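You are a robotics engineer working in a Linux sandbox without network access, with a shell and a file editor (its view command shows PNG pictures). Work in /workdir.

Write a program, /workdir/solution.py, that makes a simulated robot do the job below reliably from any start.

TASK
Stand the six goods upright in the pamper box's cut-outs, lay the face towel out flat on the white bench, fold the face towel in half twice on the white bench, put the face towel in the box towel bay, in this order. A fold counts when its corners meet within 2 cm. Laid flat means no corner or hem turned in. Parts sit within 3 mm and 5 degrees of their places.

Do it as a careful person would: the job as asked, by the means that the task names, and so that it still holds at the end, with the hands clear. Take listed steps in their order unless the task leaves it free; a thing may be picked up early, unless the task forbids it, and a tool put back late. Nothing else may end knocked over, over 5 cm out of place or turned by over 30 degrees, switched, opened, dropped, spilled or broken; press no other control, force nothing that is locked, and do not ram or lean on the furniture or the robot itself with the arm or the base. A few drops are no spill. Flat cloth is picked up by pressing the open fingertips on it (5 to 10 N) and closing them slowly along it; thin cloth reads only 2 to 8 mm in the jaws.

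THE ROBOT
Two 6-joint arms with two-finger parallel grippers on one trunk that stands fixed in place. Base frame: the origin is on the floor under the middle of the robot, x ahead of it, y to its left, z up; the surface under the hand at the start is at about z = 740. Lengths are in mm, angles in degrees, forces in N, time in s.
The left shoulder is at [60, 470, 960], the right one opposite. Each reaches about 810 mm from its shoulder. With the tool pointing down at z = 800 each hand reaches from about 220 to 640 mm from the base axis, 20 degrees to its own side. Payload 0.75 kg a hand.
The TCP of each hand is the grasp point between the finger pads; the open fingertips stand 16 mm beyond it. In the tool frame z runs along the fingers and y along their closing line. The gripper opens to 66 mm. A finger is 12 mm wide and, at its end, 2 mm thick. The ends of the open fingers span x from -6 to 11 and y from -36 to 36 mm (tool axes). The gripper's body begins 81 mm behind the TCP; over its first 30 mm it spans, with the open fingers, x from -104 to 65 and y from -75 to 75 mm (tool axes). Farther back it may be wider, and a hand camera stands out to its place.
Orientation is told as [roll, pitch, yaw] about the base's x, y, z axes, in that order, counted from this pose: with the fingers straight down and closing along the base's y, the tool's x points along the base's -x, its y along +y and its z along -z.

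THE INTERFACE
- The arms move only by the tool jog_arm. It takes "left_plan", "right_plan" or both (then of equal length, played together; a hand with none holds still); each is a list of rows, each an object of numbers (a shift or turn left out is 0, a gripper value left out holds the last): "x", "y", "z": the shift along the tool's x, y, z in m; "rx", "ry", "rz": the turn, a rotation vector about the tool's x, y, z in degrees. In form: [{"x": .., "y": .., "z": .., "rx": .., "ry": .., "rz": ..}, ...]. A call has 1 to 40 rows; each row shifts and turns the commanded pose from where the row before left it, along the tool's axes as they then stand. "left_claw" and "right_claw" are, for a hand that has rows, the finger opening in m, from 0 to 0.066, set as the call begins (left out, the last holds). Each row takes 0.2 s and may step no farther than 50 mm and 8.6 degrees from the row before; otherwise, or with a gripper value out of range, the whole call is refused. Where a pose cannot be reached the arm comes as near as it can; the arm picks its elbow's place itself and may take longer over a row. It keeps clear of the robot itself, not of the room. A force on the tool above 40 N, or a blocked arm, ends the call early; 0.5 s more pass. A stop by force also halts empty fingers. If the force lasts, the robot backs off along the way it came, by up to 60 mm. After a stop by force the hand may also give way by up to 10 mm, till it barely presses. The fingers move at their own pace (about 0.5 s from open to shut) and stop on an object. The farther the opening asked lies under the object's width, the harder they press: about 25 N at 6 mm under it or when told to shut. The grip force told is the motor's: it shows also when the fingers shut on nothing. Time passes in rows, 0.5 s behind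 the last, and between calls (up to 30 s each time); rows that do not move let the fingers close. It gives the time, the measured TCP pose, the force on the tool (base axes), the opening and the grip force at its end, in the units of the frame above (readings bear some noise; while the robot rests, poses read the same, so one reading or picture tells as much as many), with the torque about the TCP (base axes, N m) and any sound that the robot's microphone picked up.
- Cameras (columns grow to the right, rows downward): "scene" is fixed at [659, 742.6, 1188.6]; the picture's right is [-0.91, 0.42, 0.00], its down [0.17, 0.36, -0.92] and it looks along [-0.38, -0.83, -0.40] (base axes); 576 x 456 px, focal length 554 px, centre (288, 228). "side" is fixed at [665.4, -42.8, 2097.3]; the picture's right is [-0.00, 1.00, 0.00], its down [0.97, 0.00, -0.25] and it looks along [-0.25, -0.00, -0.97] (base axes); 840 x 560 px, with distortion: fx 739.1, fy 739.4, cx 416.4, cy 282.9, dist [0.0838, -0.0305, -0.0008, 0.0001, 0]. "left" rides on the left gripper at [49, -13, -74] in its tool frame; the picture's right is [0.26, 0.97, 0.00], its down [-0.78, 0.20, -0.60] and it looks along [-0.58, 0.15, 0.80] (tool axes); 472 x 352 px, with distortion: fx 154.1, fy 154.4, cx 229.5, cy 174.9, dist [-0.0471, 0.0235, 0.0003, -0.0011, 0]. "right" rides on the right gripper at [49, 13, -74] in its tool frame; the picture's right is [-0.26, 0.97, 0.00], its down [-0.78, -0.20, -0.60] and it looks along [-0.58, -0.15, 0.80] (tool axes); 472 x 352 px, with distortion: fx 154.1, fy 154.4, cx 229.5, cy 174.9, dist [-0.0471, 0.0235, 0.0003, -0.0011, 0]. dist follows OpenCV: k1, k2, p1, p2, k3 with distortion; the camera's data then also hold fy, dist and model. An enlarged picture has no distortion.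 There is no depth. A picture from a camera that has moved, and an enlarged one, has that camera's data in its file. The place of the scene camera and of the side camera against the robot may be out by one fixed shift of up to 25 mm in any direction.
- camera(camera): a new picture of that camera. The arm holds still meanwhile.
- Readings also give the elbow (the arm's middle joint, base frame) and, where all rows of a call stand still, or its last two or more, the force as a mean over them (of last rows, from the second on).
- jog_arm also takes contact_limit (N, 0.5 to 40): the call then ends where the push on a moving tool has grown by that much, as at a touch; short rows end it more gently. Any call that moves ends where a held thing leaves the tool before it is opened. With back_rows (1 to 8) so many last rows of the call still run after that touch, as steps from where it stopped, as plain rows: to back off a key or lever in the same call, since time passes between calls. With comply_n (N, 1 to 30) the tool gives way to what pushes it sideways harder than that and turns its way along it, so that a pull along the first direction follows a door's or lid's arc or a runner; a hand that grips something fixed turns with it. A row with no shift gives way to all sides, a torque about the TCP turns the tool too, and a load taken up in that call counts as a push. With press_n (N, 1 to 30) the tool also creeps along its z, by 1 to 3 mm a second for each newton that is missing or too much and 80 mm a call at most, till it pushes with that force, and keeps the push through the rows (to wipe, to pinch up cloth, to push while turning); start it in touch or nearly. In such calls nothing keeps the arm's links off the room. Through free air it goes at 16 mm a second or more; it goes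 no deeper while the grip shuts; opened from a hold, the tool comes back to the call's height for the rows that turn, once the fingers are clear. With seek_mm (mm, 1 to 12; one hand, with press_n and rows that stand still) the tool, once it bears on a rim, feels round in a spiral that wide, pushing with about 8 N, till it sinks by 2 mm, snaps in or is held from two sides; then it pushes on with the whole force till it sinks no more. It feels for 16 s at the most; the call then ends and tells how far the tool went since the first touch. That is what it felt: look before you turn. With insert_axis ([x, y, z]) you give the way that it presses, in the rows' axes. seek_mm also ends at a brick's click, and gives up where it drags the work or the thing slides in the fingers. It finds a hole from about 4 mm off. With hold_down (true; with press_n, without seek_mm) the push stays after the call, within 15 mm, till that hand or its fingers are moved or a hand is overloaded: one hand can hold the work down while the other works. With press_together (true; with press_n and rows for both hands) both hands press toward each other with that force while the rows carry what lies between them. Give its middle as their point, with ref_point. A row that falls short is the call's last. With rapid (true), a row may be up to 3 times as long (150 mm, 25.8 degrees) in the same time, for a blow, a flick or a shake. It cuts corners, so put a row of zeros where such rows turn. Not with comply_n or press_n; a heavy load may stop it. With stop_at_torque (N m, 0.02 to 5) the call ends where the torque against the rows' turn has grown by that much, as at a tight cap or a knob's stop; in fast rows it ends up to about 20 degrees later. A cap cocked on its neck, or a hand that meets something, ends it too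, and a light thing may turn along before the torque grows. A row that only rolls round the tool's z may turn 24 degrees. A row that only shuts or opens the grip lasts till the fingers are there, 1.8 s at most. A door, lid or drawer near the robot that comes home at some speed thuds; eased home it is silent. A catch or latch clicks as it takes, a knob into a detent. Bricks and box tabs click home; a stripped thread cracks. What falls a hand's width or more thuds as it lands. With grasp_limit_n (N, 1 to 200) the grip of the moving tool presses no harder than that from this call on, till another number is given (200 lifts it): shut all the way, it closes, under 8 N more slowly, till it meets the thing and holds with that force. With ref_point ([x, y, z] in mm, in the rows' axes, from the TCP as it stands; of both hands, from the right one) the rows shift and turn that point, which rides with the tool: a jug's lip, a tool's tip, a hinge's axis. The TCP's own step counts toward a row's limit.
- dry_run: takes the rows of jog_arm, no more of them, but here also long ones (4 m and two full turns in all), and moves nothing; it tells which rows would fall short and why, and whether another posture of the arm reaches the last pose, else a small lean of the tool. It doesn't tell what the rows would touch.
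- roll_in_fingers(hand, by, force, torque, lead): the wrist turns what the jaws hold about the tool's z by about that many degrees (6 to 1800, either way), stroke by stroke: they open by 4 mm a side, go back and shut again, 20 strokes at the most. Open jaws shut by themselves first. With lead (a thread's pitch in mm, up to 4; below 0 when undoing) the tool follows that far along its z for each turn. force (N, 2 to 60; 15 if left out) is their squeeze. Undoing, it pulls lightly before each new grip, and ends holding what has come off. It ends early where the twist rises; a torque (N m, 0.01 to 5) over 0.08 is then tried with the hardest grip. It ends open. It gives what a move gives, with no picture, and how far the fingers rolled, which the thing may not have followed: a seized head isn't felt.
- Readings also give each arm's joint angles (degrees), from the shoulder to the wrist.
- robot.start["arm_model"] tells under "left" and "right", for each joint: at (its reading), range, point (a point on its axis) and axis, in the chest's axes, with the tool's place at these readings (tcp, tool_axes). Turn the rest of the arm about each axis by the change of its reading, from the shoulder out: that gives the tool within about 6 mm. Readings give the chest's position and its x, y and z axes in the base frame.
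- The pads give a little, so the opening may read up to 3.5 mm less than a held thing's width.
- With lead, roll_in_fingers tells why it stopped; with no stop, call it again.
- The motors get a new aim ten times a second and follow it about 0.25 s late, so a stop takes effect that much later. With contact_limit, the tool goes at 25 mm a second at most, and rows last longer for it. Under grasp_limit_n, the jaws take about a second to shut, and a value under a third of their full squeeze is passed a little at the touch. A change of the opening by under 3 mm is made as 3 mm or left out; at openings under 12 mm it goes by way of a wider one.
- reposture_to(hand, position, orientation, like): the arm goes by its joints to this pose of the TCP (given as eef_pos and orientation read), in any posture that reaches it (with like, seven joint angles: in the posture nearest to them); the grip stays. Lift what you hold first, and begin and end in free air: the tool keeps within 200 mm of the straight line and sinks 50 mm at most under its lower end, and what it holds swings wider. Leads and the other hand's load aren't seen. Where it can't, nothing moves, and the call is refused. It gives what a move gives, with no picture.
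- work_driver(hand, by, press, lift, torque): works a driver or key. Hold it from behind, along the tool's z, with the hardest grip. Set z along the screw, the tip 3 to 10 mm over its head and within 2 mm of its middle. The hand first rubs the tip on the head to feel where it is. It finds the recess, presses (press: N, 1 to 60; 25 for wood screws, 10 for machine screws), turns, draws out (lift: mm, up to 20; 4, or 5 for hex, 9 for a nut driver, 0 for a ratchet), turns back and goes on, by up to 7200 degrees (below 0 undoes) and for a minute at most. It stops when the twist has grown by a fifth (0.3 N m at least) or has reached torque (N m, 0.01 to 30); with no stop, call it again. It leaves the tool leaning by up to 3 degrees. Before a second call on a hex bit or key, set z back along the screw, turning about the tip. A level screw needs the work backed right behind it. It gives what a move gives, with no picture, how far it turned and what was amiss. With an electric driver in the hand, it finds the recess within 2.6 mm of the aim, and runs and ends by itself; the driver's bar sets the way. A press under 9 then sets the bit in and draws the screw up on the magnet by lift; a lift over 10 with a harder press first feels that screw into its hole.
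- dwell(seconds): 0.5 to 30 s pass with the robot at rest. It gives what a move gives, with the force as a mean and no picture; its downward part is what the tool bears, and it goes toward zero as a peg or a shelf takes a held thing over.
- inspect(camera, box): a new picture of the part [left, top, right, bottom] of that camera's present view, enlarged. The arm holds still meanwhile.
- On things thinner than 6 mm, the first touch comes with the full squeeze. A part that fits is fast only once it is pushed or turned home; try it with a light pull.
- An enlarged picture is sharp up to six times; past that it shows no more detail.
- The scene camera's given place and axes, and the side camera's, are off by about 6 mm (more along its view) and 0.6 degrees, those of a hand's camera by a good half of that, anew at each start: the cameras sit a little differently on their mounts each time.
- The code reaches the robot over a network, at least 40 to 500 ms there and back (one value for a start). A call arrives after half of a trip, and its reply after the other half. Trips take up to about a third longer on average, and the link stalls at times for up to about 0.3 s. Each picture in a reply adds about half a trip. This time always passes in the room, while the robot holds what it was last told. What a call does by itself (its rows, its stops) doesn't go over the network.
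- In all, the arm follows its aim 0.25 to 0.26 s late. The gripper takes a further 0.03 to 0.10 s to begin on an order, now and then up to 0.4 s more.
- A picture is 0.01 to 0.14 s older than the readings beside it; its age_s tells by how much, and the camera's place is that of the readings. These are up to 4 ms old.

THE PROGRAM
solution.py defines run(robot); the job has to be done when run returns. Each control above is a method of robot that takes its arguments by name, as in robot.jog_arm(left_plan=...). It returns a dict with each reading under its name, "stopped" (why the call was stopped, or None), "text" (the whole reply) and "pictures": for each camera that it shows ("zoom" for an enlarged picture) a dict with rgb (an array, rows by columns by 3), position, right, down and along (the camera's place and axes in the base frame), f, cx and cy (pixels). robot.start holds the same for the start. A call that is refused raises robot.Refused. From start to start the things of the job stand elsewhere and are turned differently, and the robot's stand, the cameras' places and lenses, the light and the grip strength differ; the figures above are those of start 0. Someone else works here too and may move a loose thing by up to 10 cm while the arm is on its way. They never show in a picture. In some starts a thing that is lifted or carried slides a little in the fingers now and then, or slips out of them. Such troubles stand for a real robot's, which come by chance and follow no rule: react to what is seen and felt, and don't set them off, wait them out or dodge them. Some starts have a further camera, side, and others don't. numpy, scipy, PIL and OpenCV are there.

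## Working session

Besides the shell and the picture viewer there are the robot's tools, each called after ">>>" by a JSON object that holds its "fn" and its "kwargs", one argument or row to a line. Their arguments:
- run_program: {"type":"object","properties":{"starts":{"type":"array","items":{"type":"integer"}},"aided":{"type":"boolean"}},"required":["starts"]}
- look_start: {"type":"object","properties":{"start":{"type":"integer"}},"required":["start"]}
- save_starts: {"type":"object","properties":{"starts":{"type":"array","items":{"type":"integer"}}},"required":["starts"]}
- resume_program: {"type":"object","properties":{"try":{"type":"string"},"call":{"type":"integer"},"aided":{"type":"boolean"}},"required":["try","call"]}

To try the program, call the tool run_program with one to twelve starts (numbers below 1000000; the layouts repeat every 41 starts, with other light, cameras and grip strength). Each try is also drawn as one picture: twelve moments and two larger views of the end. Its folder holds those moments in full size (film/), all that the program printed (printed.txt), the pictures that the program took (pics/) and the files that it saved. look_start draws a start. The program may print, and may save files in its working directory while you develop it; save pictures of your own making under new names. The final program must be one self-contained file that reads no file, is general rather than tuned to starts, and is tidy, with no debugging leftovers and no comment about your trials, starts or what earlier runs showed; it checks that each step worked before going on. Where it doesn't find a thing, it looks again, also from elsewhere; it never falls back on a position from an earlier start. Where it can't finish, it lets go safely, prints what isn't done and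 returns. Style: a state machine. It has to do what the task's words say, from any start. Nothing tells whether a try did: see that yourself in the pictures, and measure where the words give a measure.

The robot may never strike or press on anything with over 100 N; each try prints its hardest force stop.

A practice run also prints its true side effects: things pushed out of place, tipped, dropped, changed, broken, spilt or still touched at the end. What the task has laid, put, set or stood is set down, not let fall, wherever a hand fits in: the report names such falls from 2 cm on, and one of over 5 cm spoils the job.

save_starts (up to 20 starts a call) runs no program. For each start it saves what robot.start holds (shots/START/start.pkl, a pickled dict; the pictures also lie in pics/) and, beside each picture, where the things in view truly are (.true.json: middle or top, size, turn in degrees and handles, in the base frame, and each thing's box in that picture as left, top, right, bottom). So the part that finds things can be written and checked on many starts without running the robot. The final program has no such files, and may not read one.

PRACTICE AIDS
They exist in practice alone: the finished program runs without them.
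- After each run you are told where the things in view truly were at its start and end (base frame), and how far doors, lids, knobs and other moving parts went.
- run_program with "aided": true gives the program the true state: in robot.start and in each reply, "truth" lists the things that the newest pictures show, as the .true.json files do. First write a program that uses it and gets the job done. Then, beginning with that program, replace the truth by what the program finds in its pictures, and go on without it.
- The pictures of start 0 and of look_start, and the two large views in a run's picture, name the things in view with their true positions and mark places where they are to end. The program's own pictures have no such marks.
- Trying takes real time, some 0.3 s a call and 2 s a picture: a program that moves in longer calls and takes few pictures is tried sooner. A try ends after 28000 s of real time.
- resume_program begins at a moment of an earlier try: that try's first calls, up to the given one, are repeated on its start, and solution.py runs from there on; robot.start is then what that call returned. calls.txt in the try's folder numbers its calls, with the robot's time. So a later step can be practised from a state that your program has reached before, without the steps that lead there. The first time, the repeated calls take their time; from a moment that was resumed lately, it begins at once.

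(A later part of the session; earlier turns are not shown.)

```bash
cd /workdir; cat src/00_head.py src/10_arm.py src/50_rig.py
```

```text
from functools import cached_property, lru_cache
from itertools import permutations, product

import cv2
import numpy as np
from scipy.ndimage import gaussian_filter1d, maximum_filter1d, minimum_filter1d
from scipy.optimize import least_squares
from scipy.spatial import ConvexHull
from scipy.spatial.transform import Rotation
# ------------------------------------------------------------------ geometry

UP = np.array([0.0, 0.0, 1.0])
FINGERTIPS = np.array([3.4, 0.0, 16.0])


class Trouble(Exception):
    """A step that did not work; the state machine decides how to go on."""


class GiveUp(Exception):
    """A reason why the job cannot be finished."""


class Stopped(Trouble):
    """A move that the robot ended early."""


def first(entry):
    return entry[0]


def unit(v):
    return np.asarray(v, float) / (np.linalg.norm(v, axis=-1, keepdims=True) + 1e-12)


def wrap(angle, period=360.0):
    return (angle + period / 2) % period - period / 2


def heading(v):
    return float(np.degrees(np.arctan2(v[1], v[0])))


def toward(angle):
    return np.array([np.cos(np.radians(angle)), np.sin(np.radians(angle)), 0.0])


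def at_height(p, z):
    return np.array([p[0], p[1], z], float)


def turn(vector):
    return Rotation.from_rotvec(vector, degrees=True).as_matrix()


def turn_vector(matrix):
    return Rotation.from_matrix(matrix).as_rotvec(degrees=True)


def pose(place=(0, 0, 0), axes=None):
    T = np.eye(4)
    T[:3, 3] = place
    if axes is not None:
        T[:3, :3] = axes
    return T


def about(axis, angle):
    """The pose that is turned about axis 0, 1 or 2."""
    c, s = np.cos(np.radians(angle)), np.sin(np.radians(angle))
    i, j = (axis + 1) % 3, (axis + 2) % 3
    T = np.eye(4)
    T[i, i], T[i, j], T[j, i], T[j, j] = c, -s, s, c
    return T


def inverse(T):
    return pose(-T[:3, :3].T @ T[:3, 3], T[:3, :3].T)


def apply(T, points):
    return np.asarray(points, float) @ T[:3, :3].T + T[:3, 3]


def shifted(T, shift):
    return pose(T[:3, 3] + shift, T[:3, :3])


def nudge(change):
    """The pose made of a shift and a turn vector."""
    return pose(change[:3], turn(change[3:]))


def difference(A, B):
    """The shift and the turn vector that lead from A to B, in the axes of A."""
    change = inverse(A) @ B
    return np.concatenate([change[:3, 3], turn_vector(change[:3, :3])])


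def upright(place, yaw):
    return pose(place) @ about(2, yaw)


def yaw_of(T):
    return heading(T[:2, 0])


def lean_of(T):
    return float(np.degrees(np.arccos(np.clip(T[2, 2], -1, 1))))


def blend(A, B, share):
    part = turn(turn_vector(B[:3, :3] @ A[:3, :3].T) * share)
    return pose(A[:3, 3] + share * (B[:3, 3] - A[:3, 3]), part @ A[:3, :3])


def tool(place, facing, tilt=0.0):
    """A tool pose whose camera looks along `facing`; with tilt the fingers point that way too."""
    return pose(place) @ about(2, facing) @ about(1, 180 - tilt)


def tips_at(place, facing, lean=0.0, way=0.0):
    """The tool pose that has the fingertips at a place, leaning so that they point toward `way`."""
    return pose(place, turn(lean * toward(way - 90))) @ tool([0, 0, 0], facing) @ pose(-FINGERTIPS)


# ------------------------------------------------------------------ arms


def told_pose(picture):
    axes = Rotation.from_matrix(np.transpose([picture["right"], picture["down"], picture["along"]]))
    return pose(picture["position"], axes.as_matrix())


class Lens:
    """How points in a camera's frame map to its pixels."""

    def __init__(self, picture):
        self.size = np.array(np.shape(picture["rgb"])[1::-1])
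        self.focal = np.array([picture["f"], picture.get("fy", picture["f"])])
        self.centre = np.array([picture["cx"], picture["cy"]])
        self.dist = np.array(picture.get("dist", np.zeros(5)), float)

    def project(self, points):
        x, y = np.moveaxis(points[..., :2] / np.maximum(points[..., 2:], 1e-3), -1, 0).clip(-9, 9)
        k1, k2, p1, p2, k3 = self.dist
        r2 = np.minimum(x * x + y * y, 4)
        scale = 1 + r2 * (k1 + r2 * (k2 + r2 * k3))
        bent = [x * scale + 2 * p1 * x * y + p2 * (r2 + 2 * x * x), y * scale + p1 * (r2 + 2 * y * y) + 2 * p2 * x * y]
        return np.stack(bent, -1) * self.focal + self.centre

    def rays(self, pixels):
        flat = (np.reshape(pixels, (-1, 1, 2)) - self.centre) / self.focal
        straight = cv2.undistortPoints(flat, np.eye(3), self.dist)[:, 0]
        return unit(np.column_stack([straight, np.ones(len(straight))]))


class Arm:
    """Kinematics and state of one arm.

    The joints are: azimuth, lean of the upper arm, bend of the elbow, roll of the forearm, pitch
    and roll of the wrist. They truly stand `offsets` away from where the motors read them. `goal`
    is the true pose that is wanted and `aim` what the robot was told to get there.
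    """

    def __init__(self, name, start):
        model = start["arm_model"][name]
        points = np.array(model["point"]) + start["chest position"]
        self.name = name
        self.side = 1 if name == "left" else -1
        self.shoulder = points[1]
        self.upper = np.linalg.norm(points[3] - points[1])
        self.fore = np.linalg.norm(points[5] - points[3])
        self.hand = np.linalg.norm(np.array(model["tcp"]) - model["point"][5])
        self.offsets = np.zeros(6)
        self.read(start)
        self.camera = self.camera_as_told = inverse(self.reading) @ told_pose(start["pictures"][name])
        self.lens = Lens(start["pictures"][name])
        self.halt()
        used = [0, 1, 3, 4, 5, 6]
        zero = np.array(model["at"])[used] - self.joints(self.reading)
        zero[[0, 3, 5]] = 0
        self.limits = np.array(model["range"])[used] - zero[:, None]

    def read(self, reply):
        angles = Rotation.from_euler("xyz", reply[self.name + "_orientation"], degrees=True)
        self.reading = pose(reply[self.name + "_eef_pos"], angles.as_matrix()) @ about(1, 180)
        self.force = np.array(reply[self.name + "_contact_force"])
        self.opening = reply[self.name + "_gripper_width"]
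        self.squeeze = reply[self.name + "_grip_force"]

    def forward(self, q):
        elbow = upright(self.shoulder, q[0]) @ about(1, q[1]) @ pose(UP * self.upper)
        wrist = elbow @ about(1, q[2]) @ pose(UP * self.fore)
        return wrist @ about(2, q[3]) @ about(1, q[4]) @ about(2, q[5]) @ pose(UP * self.hand)

    def wrist(self, T):
        return T[:3, 3] - self.hand * T[:3, 2] - self.shoulder

    def forearm(self, T):
        """Points from the wrist toward the elbow."""
        azimuth, lean = self.joints(T)[:2]
        elbow = apply(about(2, azimuth) @ about(1, lean), UP * self.upper)
        return self.shoulder + np.linspace(self.wrist(T), elbow, 6)[:4]

    def joints(self, T):
        w = self.wrist(T)
        a, b, d = self.upper, self.fore, np.linalg.norm(w)
        bend = np.arccos(np.clip((d * d - a * a - b * b) / (2 * a * b), -1, 1))
        lean = np.arctan2(np.hypot(w[0], w[1]), w[2]) - np.arctan2(b * np.sin(bend), a + b * np.cos(bend))
        R = (about(2, heading(w)) @ about(1, np.degrees(lean + bend)))[:3, :3].T @ T[:3, :3]
        rest = np.arctan2(R[1, 2], R[0, 2]), np.arccos(np.clip(R[2, 2], -1, 1)), np.arctan2(R[2, 1], -R[2, 0])
        return np.array([heading(w), *np.degrees([lean, bend, *rest])])

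    def ease(self, T):
        """Degrees by which the pose stays off joint limits, a straight elbow and a straight wrist."""
        q = self.joints(T) - self.offsets
        room = np.minimum(q - self.limits[:, 0], self.limits[:, 1] - q).min()
        beyond = max(0.0, np.linalg.norm(self.wrist(T)) - self.upper - self.fore)
        return min(room - 3, (q[2] - 18) / 2, q[4] - 15, 100 - abs(q[3])) - beyond

    def within_reach(self, T):
        """The pose, drawn toward the shoulder if the elbow would have to be straight."""
        w = self.wrist(T)
        most = np.sqrt(max((self.upper + self.fore - 6) ** 2 - w[2] ** 2, 1))
        return shifted(T, -toward(heading(w)) * max(0.0, np.hypot(w[0], w[1]) - most))

    def reaching(self, place, facing, least=0):
        """The pose with the fingertips at a place that leans outward no more than the reach demands."""
        tried = []
        for lean in range(least, 60, 5):
            T = tips_at(place, facing, lean, self.bearing(place))
            tried.append((self.ease(T), T))
            if tried[-1][0] > 4:
                break
        return max(tried, key=first)[1]

    def leg(self, A, B):
        """The way from A to B as a function of the share gone; wide turns go the way the joints can."""
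        a, b = self.joints(A), self.joints(B)
        if abs(b[5] - a[5]) < 100:
            return lambda share: blend(A, B, share)
        return lambda share: pose(blend(A, B, share)[:3, 3], self.forward(a + share * (b - a))[:3, :3])

    def bearing(self, place):
        return heading(np.asarray(place)[:2] - self.shoulder[:2])

    def distance(self, place):
        return float(np.linalg.norm(np.asarray(place)[:2] - self.shoulder[:2]))

    def truly(self, reading):
        return self.forward(self.joints(reading) + self.offsets)

    @property
    def now(self):
        return self.truly(self.reading)

    @property
    def tips(self):
        return apply(self.now, FINGERTIPS)

    def halt(self):
        self.aim, self.goal = self.reading, self.now
        self.trim, self.slack = np.zeros(6), np.zeros(6)

    def command(self, T, press=0.0):
        """The aim for the next goal: each joint is told to lead by what weight and friction take away."""
        q = self.joints(self.within_reach(T))
        lever = self.distance(T[:3, 3] - 100 * T[:3, 2]) / 1000
        lead = np.array([0.15, 0.26 - lever + press, -0.11, 0.2, 0.27, 0.22])
        play = np.array([0.28, 3.6 * lever - 0.13, 0.9, 0.36, 0.48, 0.45])
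        self.slack = np.clip(self.slack + 5 * (q - self.joints(self.within_reach(self.goal))), -play, 0)
        self.goal = T
        return self.within_reach(self.forward(q - self.offsets + lead + self.slack + self.trim))

    def learn(self, gain=1.0):
        """Make later aims allow for what the joints now lack, in free air."""
        lack = self.joints(self.within_reach(self.goal)) - self.joints(self.now)
        self.trim = (self.trim + gain * lack).clip(-1.2, 1.2)


def row(before, after):
    values = difference(before, after) / [1000, 1000, 1000, 1, 1, 1]
    return dict(zip(("x", "y", "z", "rx", "ry", "rz"), map(float, values)))

# ------------------------------------------------------------------ moving and looking


class Rig:
    """The robot's controls, in true poses."""

    def __init__(self, robot):
        self.robot = robot
        self.left, self.right = self.arms = [Arm(name, robot.start) for name in ("left", "right")]

    def take(self, reply):
        for arm in self.arms:
            arm.read(reply)
        return reply

    def play(self, paths, claws=None, **options):
        """Send {arm: aims}, all equally many."""
        aims = {arm: [arm.aim] for arm in paths}
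        for step in zip(*paths.values()):
            parts = max(rows_for(aims[arm][-1], aim, 49, 8.4) for arm, aim in zip(paths, step))
            for arm, aim in zip(paths, step):
                aims[arm] += [blend(aims[arm][-1], aim, (k + 1) / parts) for k in range(parts)]
        for begin in range(0, len(aims[arm]) - 1, 40):
            call = {arm.name + "_claw": float(np.clip(width, 0, 66)) / 1000 for arm, width in (claws or {}).items()}
            for arm in paths:
                part = aims[arm][begin:begin + 41]
                call[arm.name + "_plan"] = [row(*pair) for pair in zip(part, part[1:])]
                arm.aim = part[-1]
            reply = self.take(self.robot.jog_arm(**call, **options))
            if reply["stopped"]:
                for arm in paths:
                    arm.halt()
                raise Stopped(reply["stopped"])

    def move(self, routes, speed=30.0, claws=None, press=0.0, **options):
        """Take each arm of {arm: true poses} along straight lines through its poses, leg by leg together.

        The speed is in mm a row. With `press` the shoulder leads downward by so many degrees more.
        """
        paths = {arm: [] for arm in routes}
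        for ends in zip(*routes.values()):
            legs = {arm: arm.leg(arm.goal, end) for arm, end in zip(routes, ends)}
            count = max(rows_for(way(s), way(s + 0.2), speed / 5, 1.0) for way in legs.values() for s in (0, 0.4, 0.8))
            steps = np.arange(1, count + 1) / count
            for arm, way in legs.items():
                paths[arm] += [arm.command(way(s), press) for s in steps - 0.08 * np.sin(2 * np.pi * steps)]
        self.play(paths, claws, **options)

    def travel(self, targets, height, speed=30.0, claws=None):
        """Go to {arm: true pose}, and sideways only at this height or above it."""
        routes = {}
        for arm, T in targets.items():
            routes[arm] = [shifted(end, UP * max(0.0, height - end[2, 3])) for end in (arm.goal, T)] + [T]
            arm.trim = np.zeros(6)
        self.move(routes, speed, claws)

    def shift(self, arm, by, speed=20.0, **options):
        self.move({arm: [shifted(arm.goal, by)]}, speed, **options)

    def grip(self, claws, **options):
        self.play({arm: [arm.aim] * 3 for arm in claws}, claws, **options)

    def correct(self, arms, tolerance, tries=2):
        """Work off what the soft joints leave between the goals and where the tools are."""
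        for _ in range(tries):
            astray = [arm for arm in arms if np.linalg.norm(arm.goal[:3, 3] - arm.now[:3, 3]) > tolerance]
            if not astray:
                return
            for arm in astray:
                arm.learn()
            self.play({arm: [arm.command(arm.goal)] for arm in astray})

    def press(self, arms, rows, claws=None, **options):
        """A call in which the robot feels its own way, so that its aim is only roughly known after it."""
        try:
            self.play({arm: [arm.aim] * rows for arm in arms}, claws, **options)
        except Stopped:
            pass
        for arm in arms:
            arm.halt()

    def resync(self, *arms):
        """Tell the arms, which are in free air, their aims anew."""
        for arm in arms:
            arm.halt()
            angles = Rotation.from_matrix((arm.aim @ about(1, -180))[:3, :3]).as_euler("xyz", degrees=True)
            self.take(self.robot.reposture_to(hand=arm.name, position=arm.aim[:3, 3].tolist(), orientation=angles.tolist()))

    def look(self, arm, at=None):
        """A picture of the hand's camera, enlarged round the points `at` if given."""
        if at is None:
            picture = self.robot.camera(camera=arm.name)["pictures"][arm.name]
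        else:
            pixels = arm.lens.project(apply(inverse(arm.now @ arm.camera), at))
            size = arm.lens.size
            half = size * np.clip((np.ptp(pixels, axis=0) / size).max(), 0.2, 1) / 2
            middle = np.clip((pixels.min(0) + pixels.max(0)) / 2, half, size - half)
            box = [int(round(edge)) for edge in (*(middle - half), *(middle + half))]
            picture = self.robot.inspect(camera=arm.name, box=box)["pictures"]["zoom"]
        arm.reading = told_pose(picture) @ inverse(arm.camera_as_told)
        return View(picture, arm)


def rows_for(A, B, shift, angle):
    """How many rows lead from A to B if each may shift and turn so far."""
    sizes = np.linalg.norm(difference(A, B).reshape(2, 3), axis=1)
    return max(1, int(np.ceil((sizes / [shift, angle]).max())))
```

```bash
cd /workdir; cat src/60_plan.py src/70_goods.py src/90_job.py
```

```text
# ------------------------------------------------------------------ choosing grasps

PAD = np.array([2.8, 0.0, 8.0])
GAP = 5.0
WALL_OPENING = 20.0
HAND_BALLS = np.array([[-95, 0, -115, 38], [-50, 0, -128, 24], [0, 52, -78, 33], [0, -52, -78, 33], [52, 0, -78, 28],
                       [0, 0, -85, 38], [0, 0, -130, 40], [0, 0, -170, 42], [0, 35, -30, 28], [0, -35, -30, 28]])
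FURNITURE = [(Shape([prism(oblong(3000, 3000), 0, BENCH - 1.5), prism(oblong(340, 1300), 0, 835)], [BOX.edges]), pose())]


@lru_cache(maxsize=None)
def hand_points(opening):
    """Points on the outside of the fingers, the gripper's body and the camera."""
    points = []
    for z in (16, 12, 8, 4, 0, -6, -12, -20, -30, -45, -60, -75):
        back = 16 - z
        for x in np.linspace(-1.4 - 0.36 * back, 8.3 + 0.2 * back, 3):
            points += [[x, side * (opening / 2 + out), z] for side in (-1, 1) for out in (0, min(2.1 + 0.45 * back, 42))]
    points += [[x, y, -81] for x in np.linspace(-104, 65, 9) for y in np.linspace(-75, 75, 8)]
    points += [[x, y, z] for x, z in ((40, -66), (72, -80), (80, -110)) for y in (-35, -12, 12, 35)]
    return np.array(points)


def clearance(points, obstacles):
    """About how far the points keep off the (shape, pose)s."""
    least = np.inf
    for shape, T in obstacles:
        local = apply(inverse(T), points)
        least = min(least, *[(local @ planes[:, :3].T + planes[:, 3]).max(1).min() for planes in shape.solids])
    return least


def room_along(routes):
    """How far the two arms keep off each other at the least on their {arm: poses}, gone leg by leg together."""
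    radii = np.concatenate([HAND_BALLS[:, 3], np.full(4, 42)])
    tracks = []
    for arm, route in routes.items():
        poses = [arm.leg(A, B)(share) for A, B in zip(route, route[1:]) for share in np.linspace(0, 1, 9)]
        tracks.append(np.array([np.vstack([apply(T, HAND_BALLS[:, :3]), arm.forearm(T)]) for T in poses]))
    return (np.linalg.norm(tracks[0][:, :, None] - tracks[1][:, None], axis=-1) - radii - radii[:, None]).min()


def vantages(arms, points, count, height):
    """So many (arm, pose)s that between them show all the points steeply and from different sides."""
    options, middle = [], points.mean(0)
    for arm, x, y, aside in product(arms, (-140, -50, 40, 130), range(-200, 201, 80), range(-135, 136, 45)):
        place = at_height(middle + [x, y, 0], height)
        T = arm.reaching(place, arm.bearing(place) + aside)
        if place[0] > 260 and arm.ease(T) > 3:
            eye = T @ arm.camera
            pixels = arm.lens.project(apply(inverse(eye), points))
            shown = ((pixels > 10) & (pixels < arm.lens.size - 10)).all(1)
            shown &= ~hidden(apply(inverse(T), points), arm.camera[:3, 3], fingers(66.0).solids, 4)
            steep = np.clip((unit(eye[:3, 3] - points)[:, 2] - 0.55) / 0.3, 0, 1)
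            options.append((shown * steep * (1 - abs(aside) / 1500), arm, T, eye[:3, 3]))
    need, chosen = np.ones(len(points)), []
    for _ in range(count):
        worth, *choice = max(options, key=lambda option: need @ option[0])
        options = [option for option in options if np.linalg.norm(option[3] - choice[2]) > 100] or options
        need *= 1 - 0.8 * worth
        chosen.append(choice[:2])
    return chosen


class Grasp:
    """A way to hold a good: the tool's pose in the good's frame."""

    def __init__(self, good, facing, tilt):
        self.good, self.tilt = good, tilt
        self.width = good.width(facing)
        self.opening = min(66.0, round(self.width + 2 * GAP))
        self.pose = tool(UP * good.grip, facing, tilt) @ pose(-PAD)

    def cost(self, arm, T, obstacles):
        """How awkward it is to hold the good like this at pose T; infinite if it can't be done."""
        hand = T @ self.pose
        ease = min(arm.ease(hand), arm.ease(shifted(hand, UP * 40)) + 4)
        if ease < 0 or hand[2, 2] > -0.5:
            return np.inf
        room = clearance(apply(hand, hand_points(self.opening)), obstacles + FURNITURE)
        if room < 1:
            return np.inf
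        aside = abs(wrap(heading(hand[:3, 2] - hand[:3, 0]) - arm.bearing(hand[:3, 3])))
        return 40 / (ease + 2) + 30 / min(room, 12) + aside / 45 + abs(self.tilt - 5) / 15 + (self.width > 55) * 3

    def easiest(self, arm, poses, obstacles):
        """Of these poses of the good and those that look alike, the least awkward: (cost, pose)."""
        alike = [same for T in poses for same in self.good.alike(T)]
        return min(((self.cost(arm, T, obstacles), T) for T in alike), key=first)


def footprint(box):
    return apply(box, level(oblong(200, 330), 0))


def wall_grasp(arm, start, end, obstacles):
    """The easiest hold on a long wall for sliding the box from start to end: (cost, tool in the box's frame)."""
    best = (np.inf, None)
    for x, facing, tilt in product((-98, 98), (90, -90), (0, 10, 20, 30, 40)):
        hold = tool([x, 12, 32], facing, tilt) @ pose(-PAD)
        hands = [T @ hold for T in (start, end)]
        ease = min(arm.ease(hand) for hand in hands)
        room = min(clearance(apply(hand, hand_points(WALL_OPENING)), obstacles + FURNITURE) for hand in hands)
        if ease > 0 and room > 3:
            pushing = (end[:3, 3] - start[:3, 3]) @ start[:3, 0] * x < 0
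            best = min(best, (40 / (ease + 2) + 30 / min(room, 12) + tilt / 10 + 2 * pushing, hold), key=first)
    return best


def slide_is_free(start, end, goods):
    """Whether the box, and a finger beside it, keep off these {good: pose} on the way."""
    for good, T in goods.items():
        middle = apply(T, UP * good.height / 2)
        reach = good.radius + (good.height / 2 if lean_of(T) > 45 else 0)
        way = np.linspace(apply(inverse(start), middle), apply(inverse(end), middle), 25)
        gaps = np.linalg.norm(np.maximum(abs(way[:, :2]) - [100, 165], 0), axis=1) - reach
        if gaps.min() < min(18, gaps[0] - 1):
            return False
    return True


def best_carry(arm, good, start, ends, obstacles):
    """The easiest way to take a good from `start` to one of `ends`: (cost, grasp, start, end)."""
    best = (np.inf, None, None, None)
    tilts = (0, 8, 16, 24, 32, 40, 48, 56, 64) if lean_of(start) < 45 else (35, 45, 55)
    for grasp in [Grasp(good, facing, tilt) for facing in (0, 90)[:1 + (good.period == 180)] for tilt in tilts]:
        effort, pick = grasp.easiest(arm, [start], obstacles)
        if effort < best[0]:
            more, place = grasp.easiest(arm, ends, obstacles)
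            best = min(best, (effort + more, grasp, pick, place), key=first)
    return best


def tilted_entry(arm, good, mouth, held, obstacles):
    """How to dip the good's foot into its cut-out with one side first: its pose, and the way to the wall."""
    if good.period in (90, 180):
        size = np.ptp(good.outline, axis=0)
        ways = [(np.sign(corner), np.sign(corner) * 4 / size) for corner in good.outline]
    else:
        closing = heading(inverse(held)[:2, 1])
        ways = [(toward(closing + a)[:2], toward(closing + a)[:2] * max(0.16, 2.6 / good.radius))
                for a in ((30, -30, 150, -150) if good.period else (0, 180))]
    options = []
    for way, slope in ways:
        low = pose([*max(good.outline, key=lambda corner: corner @ slope), 0])
        entry = mouth @ low @ pose(axes=turn(np.degrees([-slope[1], slope[0], 0]))) @ inverse(low)
        hand = entry @ inverse(held)
        room = clearance(apply(hand, hand_points(round(arm.opening))), obstacles)
        options.append((min(room, 8) + min(arm.ease(hand), 8), entry, mouth[:3, :2] @ way))
    return max(options, key=first)[1:]

# ------------------------------------------------------------------ the goods

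HIGH = 900.0


def resting(arm):
    return tool([300, 430 * arm.side, 1020], 0)


class Packing:
    """The states that put the goods into the box. Each gives the next state."""

    def obstacles(self, but=None):
        goods = {**self.loose, **{good: self.box @ good.seat for good in self.seated}}
        return [(BOX, self.box)] + [(good, T) for good, T in goods.items() if good is not but]

    def rest(self, *arms):
        """Lift the hands away to their own sides."""
        places = {arm: resting(arm) for arm in arms or self.rig.arms}
        away = {arm: T for arm, T in places.items() if abs(difference(arm.goal, T)).max() > 10}
        if away:
            self.rig.travel(away, HIGH + 20, 40)

    def view_of(self, arm, spot, height, aside=0.0, tilt=0.0):
        """A pose from which the hand's camera sees a spot of the bench clear of the fingers."""
        facing = arm.bearing(spot) + aside
        tilts = sorted(range(-15, 50, 5), key=lambda other: abs(other - tilt))
        back = toward(facing) * (height - BENCH)
        poses = [tool(at_height(spot, height) - back * np.tan(np.radians(t)), facing, t) for t in tilts]
        return max(poses, key=lambda T: min(arm.ease(T), 8))

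    def calibrate(self):
        """Find the cameras on their mounts and the joints' offsets, by looking at the fingers and the box."""
        rig = self.rig
        rig.resync(*rig.arms)
        rig.travel({arm: tool([330, 360 * arm.side, 1030], 0) for arm in rig.arms}, HIGH, claws=dict.fromkeys(rig.arms, 66))
        views = {arm: [rig.look(arm)] for arm in rig.arms}
        guess = None
        for x, y, facing in ((350, -250, 50), (420, -150, 10), (300, -100, 30), (480, -250, 60)):
            rig.travel({rig.right: tool([x, y, 1030], facing, 15)}, HIGH)
            view = rig.look(rig.right)
            views[rig.right].append(view)
            sighted = (sight_box(view, T, 3.5) for T in box_guesses(views[rig.right]))
            guess = next((upright(at_height(T[:3, 3], BENCH), yaw_of(T)) for T in sighted if T is not None), None)
            if guess is not None:
                break
        if guess is None:
            raise Trouble("the box is not to be seen")
        sightings = []
        for arm in (rig.right, rig.left):
            spot = apply(guess, [0, 45, 0])
            for height, aside, tilt in ((1000, 0, 0), (930, 50, 10), (900, 0, 35), (930, -50, 10), (1060, -20, 30), (960, 25, 20)):
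                rig.travel({arm: self.view_of(arm, spot, height, aside * -arm.side, tilt)}, HIGH)
                views[arm].append(rig.look(arm))
            self.rest(arm)
            if fit_camera(arm, views[arm]) < 0.5:
                raise Trouble("the fingers are not to be seen")
            sighted = [(view, sight_box(view, guess, 3.5)) for view in views[arm][-6:]]
            found = [(view, inverse(view.eye) @ T) for view, T in sighted if T is not None]
            if len(found) < 4:
                raise Trouble("the box was not seen often enough")
            sightings += found
        self.box, misses = fit_joints(sightings, guess)
        log("calib", len(sightings), abs(misses).max(1), rig.left.offsets, rig.right.offsets)
        if np.percentile(abs(misses).max(1), 80) > 8:
            raise Trouble("the views of the box disagree")
        rig.resync(*rig.arms)
        self.home = self.box
        self.front = min(305.0, footprint(self.box)[:, 0].min())
        return self.survey

    def see_box(self, view, others=()):
        """Bring the box's pose up to date from a view; gives it as this view has it, or None."""
        others = [*others, *self.obstacles()[1:]]
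        T, share, count = fit(BOX, self.box, [view], (6, 6, 1.5, 0.4, 0.4, 2), (8, 5, 3, 2, 2), others)
        log("box", difference(self.box, T), share, count)
        if share < 0.65 or count < 50:
            sighted = (sight_box(view, guess, 1.5, others) for guess in [self.box, *box_guesses([view])])
            T = next((T for T in sighted if T is not None and lean_of(T) < 3), None)
            if T is None:
                return None
        self.box = upright(at_height(T[:3, 3], BENCH), yaw_of(T))
        return T

    def survey(self):
        """Find the box and all goods that are not in their cut-outs, looking farther afield if need be."""
        arm, views = self.rig.right, []
        self.loose = {}
        rounds = [[(430, -180, 30, 10), (480, -420, 0, 10), (250, -420, 0, 0), (250, -200, 20, 0)],
                  [(560, -300, 10, 25), (480, -600, -15, 10), (260, -600, -20, 0), (400, 0, 50, 15), (280, -40, 40, 0)]]
        for stops in rounds:
            for x, y, facing, tilt in stops:
                self.rig.travel({arm: tool([x, y, 1010], facing, tilt)}, HIGH, claws={arm: 66})
                views.append(self.rig.look(arm))
            if all(self.see_box(view) is None for view in views[-len(stops):]):
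                continue
            for good in GOODS[::-1]:
                if good not in self.seated and good not in self.loose:
                    T = find_good(good, views, self.box, self.obstacles())
                    log("found", good.name, T)
                    if T is not None:
                        self.loose[good] = T
                        self.front = min(self.front, T[0, 3] - good.radius)
            if len(self.loose) + len(self.seated) == len(GOODS):
                return self.choose
        raise Trouble("not all goods are to be seen")

    def nearer_place(self, goods):
        """Where the box can slide past these {good: pose} so that its empty cut-outs are in easy reach."""
        arm, best = self.rig.right, (np.inf, self.box)
        seats = np.array([good.seat[:3, 3] for good in GOODS if good not in self.seated])
        for x, y in product(range(-180, 21, 20), range(-240, 1, 20)):
            end = shifted(self.box, [x, y, 0])
            holes = apply(end, seats)
            far = np.maximum([arm.distance(hole) - 600 for hole in holes], 0)
            cost = (far ** 2).mean() / 10 + np.hypot(x, y) / 4
            steady = holes[:, 0].min() > self.front + 10 and footprint(end)[:, 0].min() > max(200, self.front - 70)
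            if cost < best[0] and (steady or x == y == 0) and slide_is_free(self.box, end, goods):
                if x == y == 0 or wall_grasp(arm, self.box, end, [*goods.items()])[1] is not None:
                    best = (cost, end)
        return best

    def free_spots(self, good):
        """Places on the bench, in easy reach and away from all else, to stand a good on."""
        spots = [[x, y, BENCH] for x in range(340, 541, 50) for y in range(-540, -200, 40)]
        things = [(shape, T) for shape, T in self.obstacles(good)]
        rooms = [min(clearance(np.array([spot]) + UP * 15, things), 90) - 0.1 * (spot[1] + 540) for spot in spots]
        return [pose(spots[k]) for k in np.argsort(rooms)[::-1][:2]]

    def choose(self):
        """Take the next good, low ones first; before that bring the box within reach."""
        arm = self.rig.right
        waiting = [good for good in GOODS if good in self.loose]
        if not waiting:
            return self.check_goods
        good = waiting[0]
        far = arm.distance(apply(self.box, good.seat[:3, 3]))
        if far > 645:
            end = self.nearer_place(self.loose)[1]
            if arm.distance(apply(end, good.seat[:3, 3])) < far - 25:
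                self.box_target = end
                return self.shift_box
        if far > 690:
            without = {good: self.nearer_place({g: T for g, T in self.loose.items() if g is not good})[0] for good in waiting}
            good = min(without, key=without.get)
            far = arm.distance(apply(self.box, good.seat[:3, 3]))
        self.good, self.to_box = good, far <= 690
        return self.pick

    def plan_carry(self):
        """Plan the way into the cut-out or, where one grasp won't do for that, to a free spot."""
        arm, good = self.rig.right, self.good
        start, obstacles = self.loose[good], self.obstacles(good)
        plan = best_carry(arm, good, start, [self.box @ good.seat], obstacles) if self.to_box else (np.inf,)
        if plan[0] > (40 if good in self.restood else 28):
            self.to_box = False
            plan = best_carry(arm, good, start, self.free_spots(good), obstacles)
        if plan[1] is None:
            raise Trouble(f"there is no way to take the {good.name}")
        log("plan", good.name, self.to_box, plan[0], plan[1].tilt, plan[1].width)
        _, self.grasp, self.loose[good], self.target = plan

    def shift_box(self):
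        self.slide_box(self.box_target)
        return self.choose

    def slide_box(self, end):
        """Hold the box by a long wall and slide it to about this pose."""
        rig, arm = self.rig, self.rig.right
        goods = self.obstacles()[1:]
        for _ in range(3):
            before = self.box
            hold = wall_grasp(arm, before, end, goods)[1]
            if hold is None:
                raise Trouble("there is no way to hold the box")
            rig.travel({arm: shifted(before @ hold, UP * 75)}, HIGH, claws={arm: 40})
            seen = self.see_box(rig.look(arm))
            if seen is None:
                raise Trouble("the box is not where it was")
            if np.linalg.norm(seen[:3, 3] - before[:3, 3]) < 10:
                break
        hand = seen @ hold
        rig.move({arm: [shifted(hand, UP * 22)]}, 18, {arm: WALL_OPENING})
        arm.learn(0.6)
        rig.move({arm: [hand]}, 8)
        rig.grip({arm: 0})
        log("wall", difference(hand, arm.now), arm.opening)
        if not 1.5 < arm.opening < 8:
            raise Trouble("the fingers missed the box's wall")
        held = inverse(arm.now) @ seen
        rig.move({arm: [shifted(end @ inverse(held), UP * 2)]}, 14)
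        self.box = arm.now @ held
        log("slid", end, self.box)
        rig.grip({arm: WALL_OPENING})
        rig.shift(arm, UP * 80)
        self.box = upright(at_height(self.box[:3, 3], BENCH), yaw_of(self.box))
        if self.see_box(rig.look(arm)) is None:
            raise Trouble("the box was lost while it slid")
        log("slid to", self.box)

    def around(self, good, T, margin):
        """Corners of the space that a good takes at pose T, with a margin."""
        side = 2 * (good.radius + margin)
        return apply(T, np.vstack([level(oblong(side, side), z) for z in (-margin, good.height + margin)]))

    def headroom(self, a, b, but=None):
        """The top of what stands near the way from a to b."""
        way = np.linspace(a[:2], b[:2], 30)
        tops = [apply(T, UP * good.height)[2] for good, T in self.obstacles(but)[1:]
                if np.linalg.norm(way - T[:2, 3], axis=1).min() < 95]
        return max([BENCH + WALL_TOP + 2, *tops])

    def pick(self):
        """Look at the good from close by, take it and lift it."""
        rig, arm, good = self.rig, self.rig.right, self.good
        for _ in range(3):
            self.plan_carry()
            start = self.loose[good]
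            hand = start @ self.grasp.pose
            top = self.headroom(start[:3, 3], start[:3, 3])
            rig.travel({arm: shifted(hand, UP * (top + 42 - hand[2, 3]))}, HIGH, claws={arm: 66})
            view = rig.look(arm, self.around(good, start, 14))
            guesses = [upright(start[:3, 3], yaw) @ pose(axes=start[:3, :3]) for yaw in (0, -8, 8)]
            seen, share = settle(good, guesses, [view], 10, self.obstacles(good))
            log("close", good.name, difference(start, seen), share)
            if share < good.clear:
                seen = find_good(good, [rig.look(arm)], self.box, self.obstacles(good))
                if seen is None:
                    return self.survey
            self.loose[good] = seen
            if share >= good.clear and self.grasp.cost(arm, seen, self.obstacles(good)) < np.inf:
                break
        else:
            raise Trouble(f"the {good.name} could not be made out")
        rig.move({arm: [shifted(seen @ self.grasp.pose, UP * (good.height - good.grip + 18))]}, 14, {arm: self.grasp.opening})
        arm.learn(0.6)
        seen, share = settle(good, [seen], [rig.look(arm, self.around(good, seen, 10))], 4, self.obstacles(good))
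        log("last", difference(self.loose[good], seen), share)
        if share < good.clear:
            raise Trouble(f"the {good.name} is no longer where it was")
        hand = seen @ self.grasp.pose
        rig.move({arm: [shifted(hand, UP * (good.height - good.grip + 10)), hand]}, 6)
        rig.correct([arm], 3)
        log("at grasp", difference(hand, arm.now))
        rig.grip({arm: 0})
        log("gripped", arm.opening, self.grasp.width)
        if not -5 < arm.opening - self.grasp.width < 2:
            raise Trouble(f"the fingers missed the {good.name}")
        slip = difference(arm.now, hand)
        self.held = pose(slip[:3] * [1, 0, 1]) @ inverse(self.grasp.pose)
        del self.loose[good]
        return self.insert if self.to_box else self.set_down

    def carry(self, T):
        """Carry the held good, low over what is in the way, to pose T."""
        arm = self.rig.right
        foot = self.headroom((arm.now @ self.held)[:3, 3], T[:3, 3]) + 22
        hand = T @ inverse(self.held)
        self.rig.travel({arm: hand}, foot + hand[2, 3] - T[2, 3], 20)

    def see_held(self):
        """Bring up to date how the good sits in the fingers."""
        arm, good = self.rig.right, self.good
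        if arm.opening < self.grasp.width - 8:
            raise Trouble(f"the {good.name} slipped out of the fingers")
        view = self.rig.look(arm, self.around(good, arm.now @ self.held, 8))
        middle = pose(UP * good.grip)
        shape, spread = Moved(good, inverse(middle)), (2, 2, 2, 2, 2, 2 * bool(good.period))
        found = fit(shape, view.hand @ self.held @ middle, [view], spread, (8, 5, 3, 2, 2))
        log("held", good.name, difference(view.hand @ self.held @ middle, found[0]), found[1], found[2])
        self.held = inverse(view.hand) @ found[0] @ inverse(middle)

    def insert(self):
        """Dip the held good's foot into its cut-out, slide it to the wall, set it upright and lower it."""
        rig, arm, good = self.rig, self.rig.right, self.good
        depth = INSERT_TOP - HOLE_FLOOR
        seat = inverse(self.box) @ self.target
        self.carry(shifted(self.target, UP * (depth + 22)))
        for attempt in range(5):
            self.see_held()
            box = self.see_box(rig.look(arm), [(good, arm.now @ self.held)])
            if box is None:
                raise Trouble("the box is not where it was")
            mouth = upright(apply(box @ seat, UP * depth), yaw_of(box @ seat))
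            entry, way = tilted_entry(arm, good, mouth, self.held, self.obstacles())
            back = inverse(self.held)
            for height in (12, 6):
                rig.move({arm: [shifted(entry, UP * height - 3 * way) @ back]}, 6)
                log("hover", difference(arm.goal @ self.held, arm.now @ self.held))
                arm.learn(0.5)
            rig.move({arm: [shifted(entry, -UP * 3 - 3 * way) @ back]}, 3, press=0.3)
            log("dipped", difference(shifted(entry, -3 * way), arm.now @ self.held))
            rig.shift(arm, 7 * way, 2, press=0.3)
            log("wall", difference(entry, arm.now @ self.held))
            rig.move({arm: [shifted(mouth, -UP * 7 + 2 * way) @ back]}, 3, press=0.3)
            off = difference(mouth, arm.now @ self.held)
            log("upright", attempt, good.name, off)
            if off[2] < -3.5:
                rig.move({arm: [upright(at_height((arm.now @ self.held)[:3, 3], mouth[2, 3] - depth), yaw_of(mouth)) @ back]}, 3, press=0.3)
                off = difference(mouth, arm.now @ self.held)
                log("bottom", good.name, off)
                if off[2] < 4 - depth:
                    break
            rig.move({arm: [shifted(arm.now, UP * (25 - off[2]))]}, 6)
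        else:
            raise Trouble(f"the {good.name} does not go into its cut-out")
        self.see_held()
        rig.grip({arm: self.grasp.opening})
        rig.shift(arm, UP * 75, 14)
        self.seated.append(good)
        self.held = None
        view = rig.look(arm)
        box = self.see_box(view)
        T, share, count = fit(good, box @ seat, [view], (1, 1, 5, 1, 1, 1), others=self.obstacles(good))
        log("seated", good.name, difference(box @ seat, T), share, count)
        return self.choose

    def set_down(self):
        """Stand the held good on the bench."""
        rig, arm, good = self.rig, self.rig.right, self.good
        self.carry(shifted(self.target, UP * 25))
        self.see_held()
        hand = self.target @ inverse(self.held)
        rig.move({arm: [shifted(hand, UP * 9)]}, 6)
        arm.learn(0.6)
        rig.move({arm: [hand]}, 3, press=0.3)
        self.loose[good] = upright(at_height((arm.now @ self.held)[:3, 3], BENCH), yaw_of(self.target))
        self.restood.add(good)
        rig.grip({arm: self.grasp.opening})
        rig.shift(arm, UP * 75, 14)
        return self.choose

    def check_goods(self):
        return self.park_box

    def park_box(self):
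        """Slide the box to the right, so that both hands have room for the towel."""
        self.slide_box(upright([np.clip(self.box[0, 3], self.front + 170, 520), -410, BENCH], yaw_of(self.box)))
        self.rest(self.rig.right)
        return self.inspect_towel
# ------------------------------------------------------------------ the job


class Job(Packing, Folding):
    def __init__(self, robot):
        self.rig = Rig(robot)
        self.box = self.home = self.held = None
        self.loose, self.seated, self.restood = {}, [], set()
        self.towel_place, self.open_side, self.spreads = np.array([400.0, 280.0, BENCH]), 0.0, 0
```

```bash
cd /workdir; cat runs/046_start12/log.txt | cut -c1-330; cat exp/g1.py
```

```text
243   434 == inspect_towel
255   473 towel [411.35 8.86 740.0] 0.74 1.00 4
255   473 tips [569.27 96.16 -151.61 0.83] [287.06 178.49 -54.17 0.54] [436.26 -166.26 89.55 0.39] [384.69 -150.36 93.6 0.15] [285.49 -121.14 32.25 0.15] | T [[570 93 743] [436 -168 744] [386 -100 751] [290 175 751]] open 0.76 top 766.0
255   473 pair [287.06 178.49 740.0] [569.27 96.16 740.0] False
255   473 pair [569.27 96.16 740.0] [436.26 -166.26 740.0] False
255   473 == pull_heap
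258   480 down ('left', '[-1.78 0.54 -3.39]', '[0.6 -1.5 3.9]')
267   488 dragged left 7 4.52 [285.75 94.37 745.26] [6.2 -8.9 -1.5]
268   490 == inspect_towel
279   522 towel [371.32 37.24 740.0] 0.80 1.00 4
279   522 tips [439.71 -150.46 115.73 0.86] [526.8 134.84 -148.92 0.65] [236.74 210.78 -52.46 0.57] [257.7 -91.7 33.56 0.19] [255.03 -106.94 48.17 0.07] | T [[527 132 743] [440 -151 744] [350 -61 750] [240 206 746]] open 0.82 top 767.0
279   522 pair [526.8 134.84 740.0] [439.71 -150.46 740.0] True
279   522 == spread
284   538 down ('left', '[-0.88 -0.59 0.16]', '[-2.1 1.6 8.3]') ('right', '[-0.64 2.03 0.26]', '[-0.9 0.6 8.1]')
285   541 pinched [[4.7 14.8] [4.0 24.0]] | T [[520 123 742] [441 -151 751] [355 -61 751] [259 212 749]] open 0.73 top 768.0
287   550 hang [2.03 249.87 -1.3] [3.7 3.7] | T [[674 151 1042] [661 -123 1042] [710 -131 811] [722 156 797]] open 0.11 top 1073.0
288   556 lying True [334.79 154.52 751.42] [334.02 -102.8 752.54]
292   560 laid | T [[313 169 747] [363 -69 749] [544 -166 743] [606 126 743]] open 0.93 top 768.0
292   560 == inspect_towel
306   609 towel [443.05 14.19 740.0] 0.92 1.00 4
306   609 flat? [280.26 281.13 298.39 300.49] [46.43 6.35 5.88 1.96] 0.92 [[275.82 -104.81] [551.48 -160.03] [609.72 132.62] [311.98 173.11]] | T [[313 169 747] [363 -69 749] [544 -166 743] [606 126 743]] open 0.93 top 768.0
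306   609 tips [545.21 -161.66 118.78 0.83] [311.03 175.28 -59.42 0.63] [606.05 131.01 -143.22 0.61] [329.15 -119.15 53.51 0.1] [285.15 -16.77 10.62 0.03] | T [[313 169 747] [363 -69 749] [544 -166 743] [606 126 743]] open 0.93 top 768.0
306   609 pair [606.05 131.01 740.0] [545.21 -161.66 740.0] False
306   609 == pull_heap
309   615 down ('left', '[0.69 1.79 -4.15]', '[0.9 -1.2 3.9]')
318   623 dragged left 7 3.58 [257.36 45.38 744.86] [7.1 -10.3 -1.1]
319   624 == inspect_towel
330   649 towel [358.42 18.81 740.0] 0.99 1.00 4
330   649 flat? [296.5 299.51 292.44 295.89] [2.27 3.93 1.61 0.69] 0.99 [[190.73 -110.43] [488.36 -143.95] [524.71 146.23] [231.15 183.3]] | T [[233 183 746] [192 -112 749] [486 -149 743] [526 142 743]] open 1.0 top 749.0
330   649 == fold_once
333   657 corner left 3 [230.7 184.45 740.0] [-0.45 1.15 0.0]
334   657 corner right 0 [202.23 -111.39 740.0] [11.5 -0.96 0.0]
337   664 down ('left', '[-3.1 4.11 38.69]', '[1.3 -1.3 4.2]') ('right', '[0.82 3.68 69.9]', '[0.9 1.5 3.6]')
338   665 pinched [[0.0 17.4] [0.0 19.2]] | T [[233 183 746] [192 -112 749] [486 -149 743] [526 142 743]] open 1.0 top 749.0
def run(robot):
    job=Job(robot);state=job.calibrate;n=0
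    while state and n<5:
        try:
            log('==',state.__name__);save_state(job,state.__name__);state=state()
        except Trouble as e:
            log('TROUBLE',e);print('trouble',e);n+=1
            arm=job.rig.right
            if job.box is None or arm.opening>8 and 'does not go' in str(e): return
            job.rig.look(arm);job.rig.grip({arm:max(40,arm.opening+10)});job.rig.shift(arm,UP*80);job.rig.resync(arm);state=job.survey
    save_state(job,'end')
```

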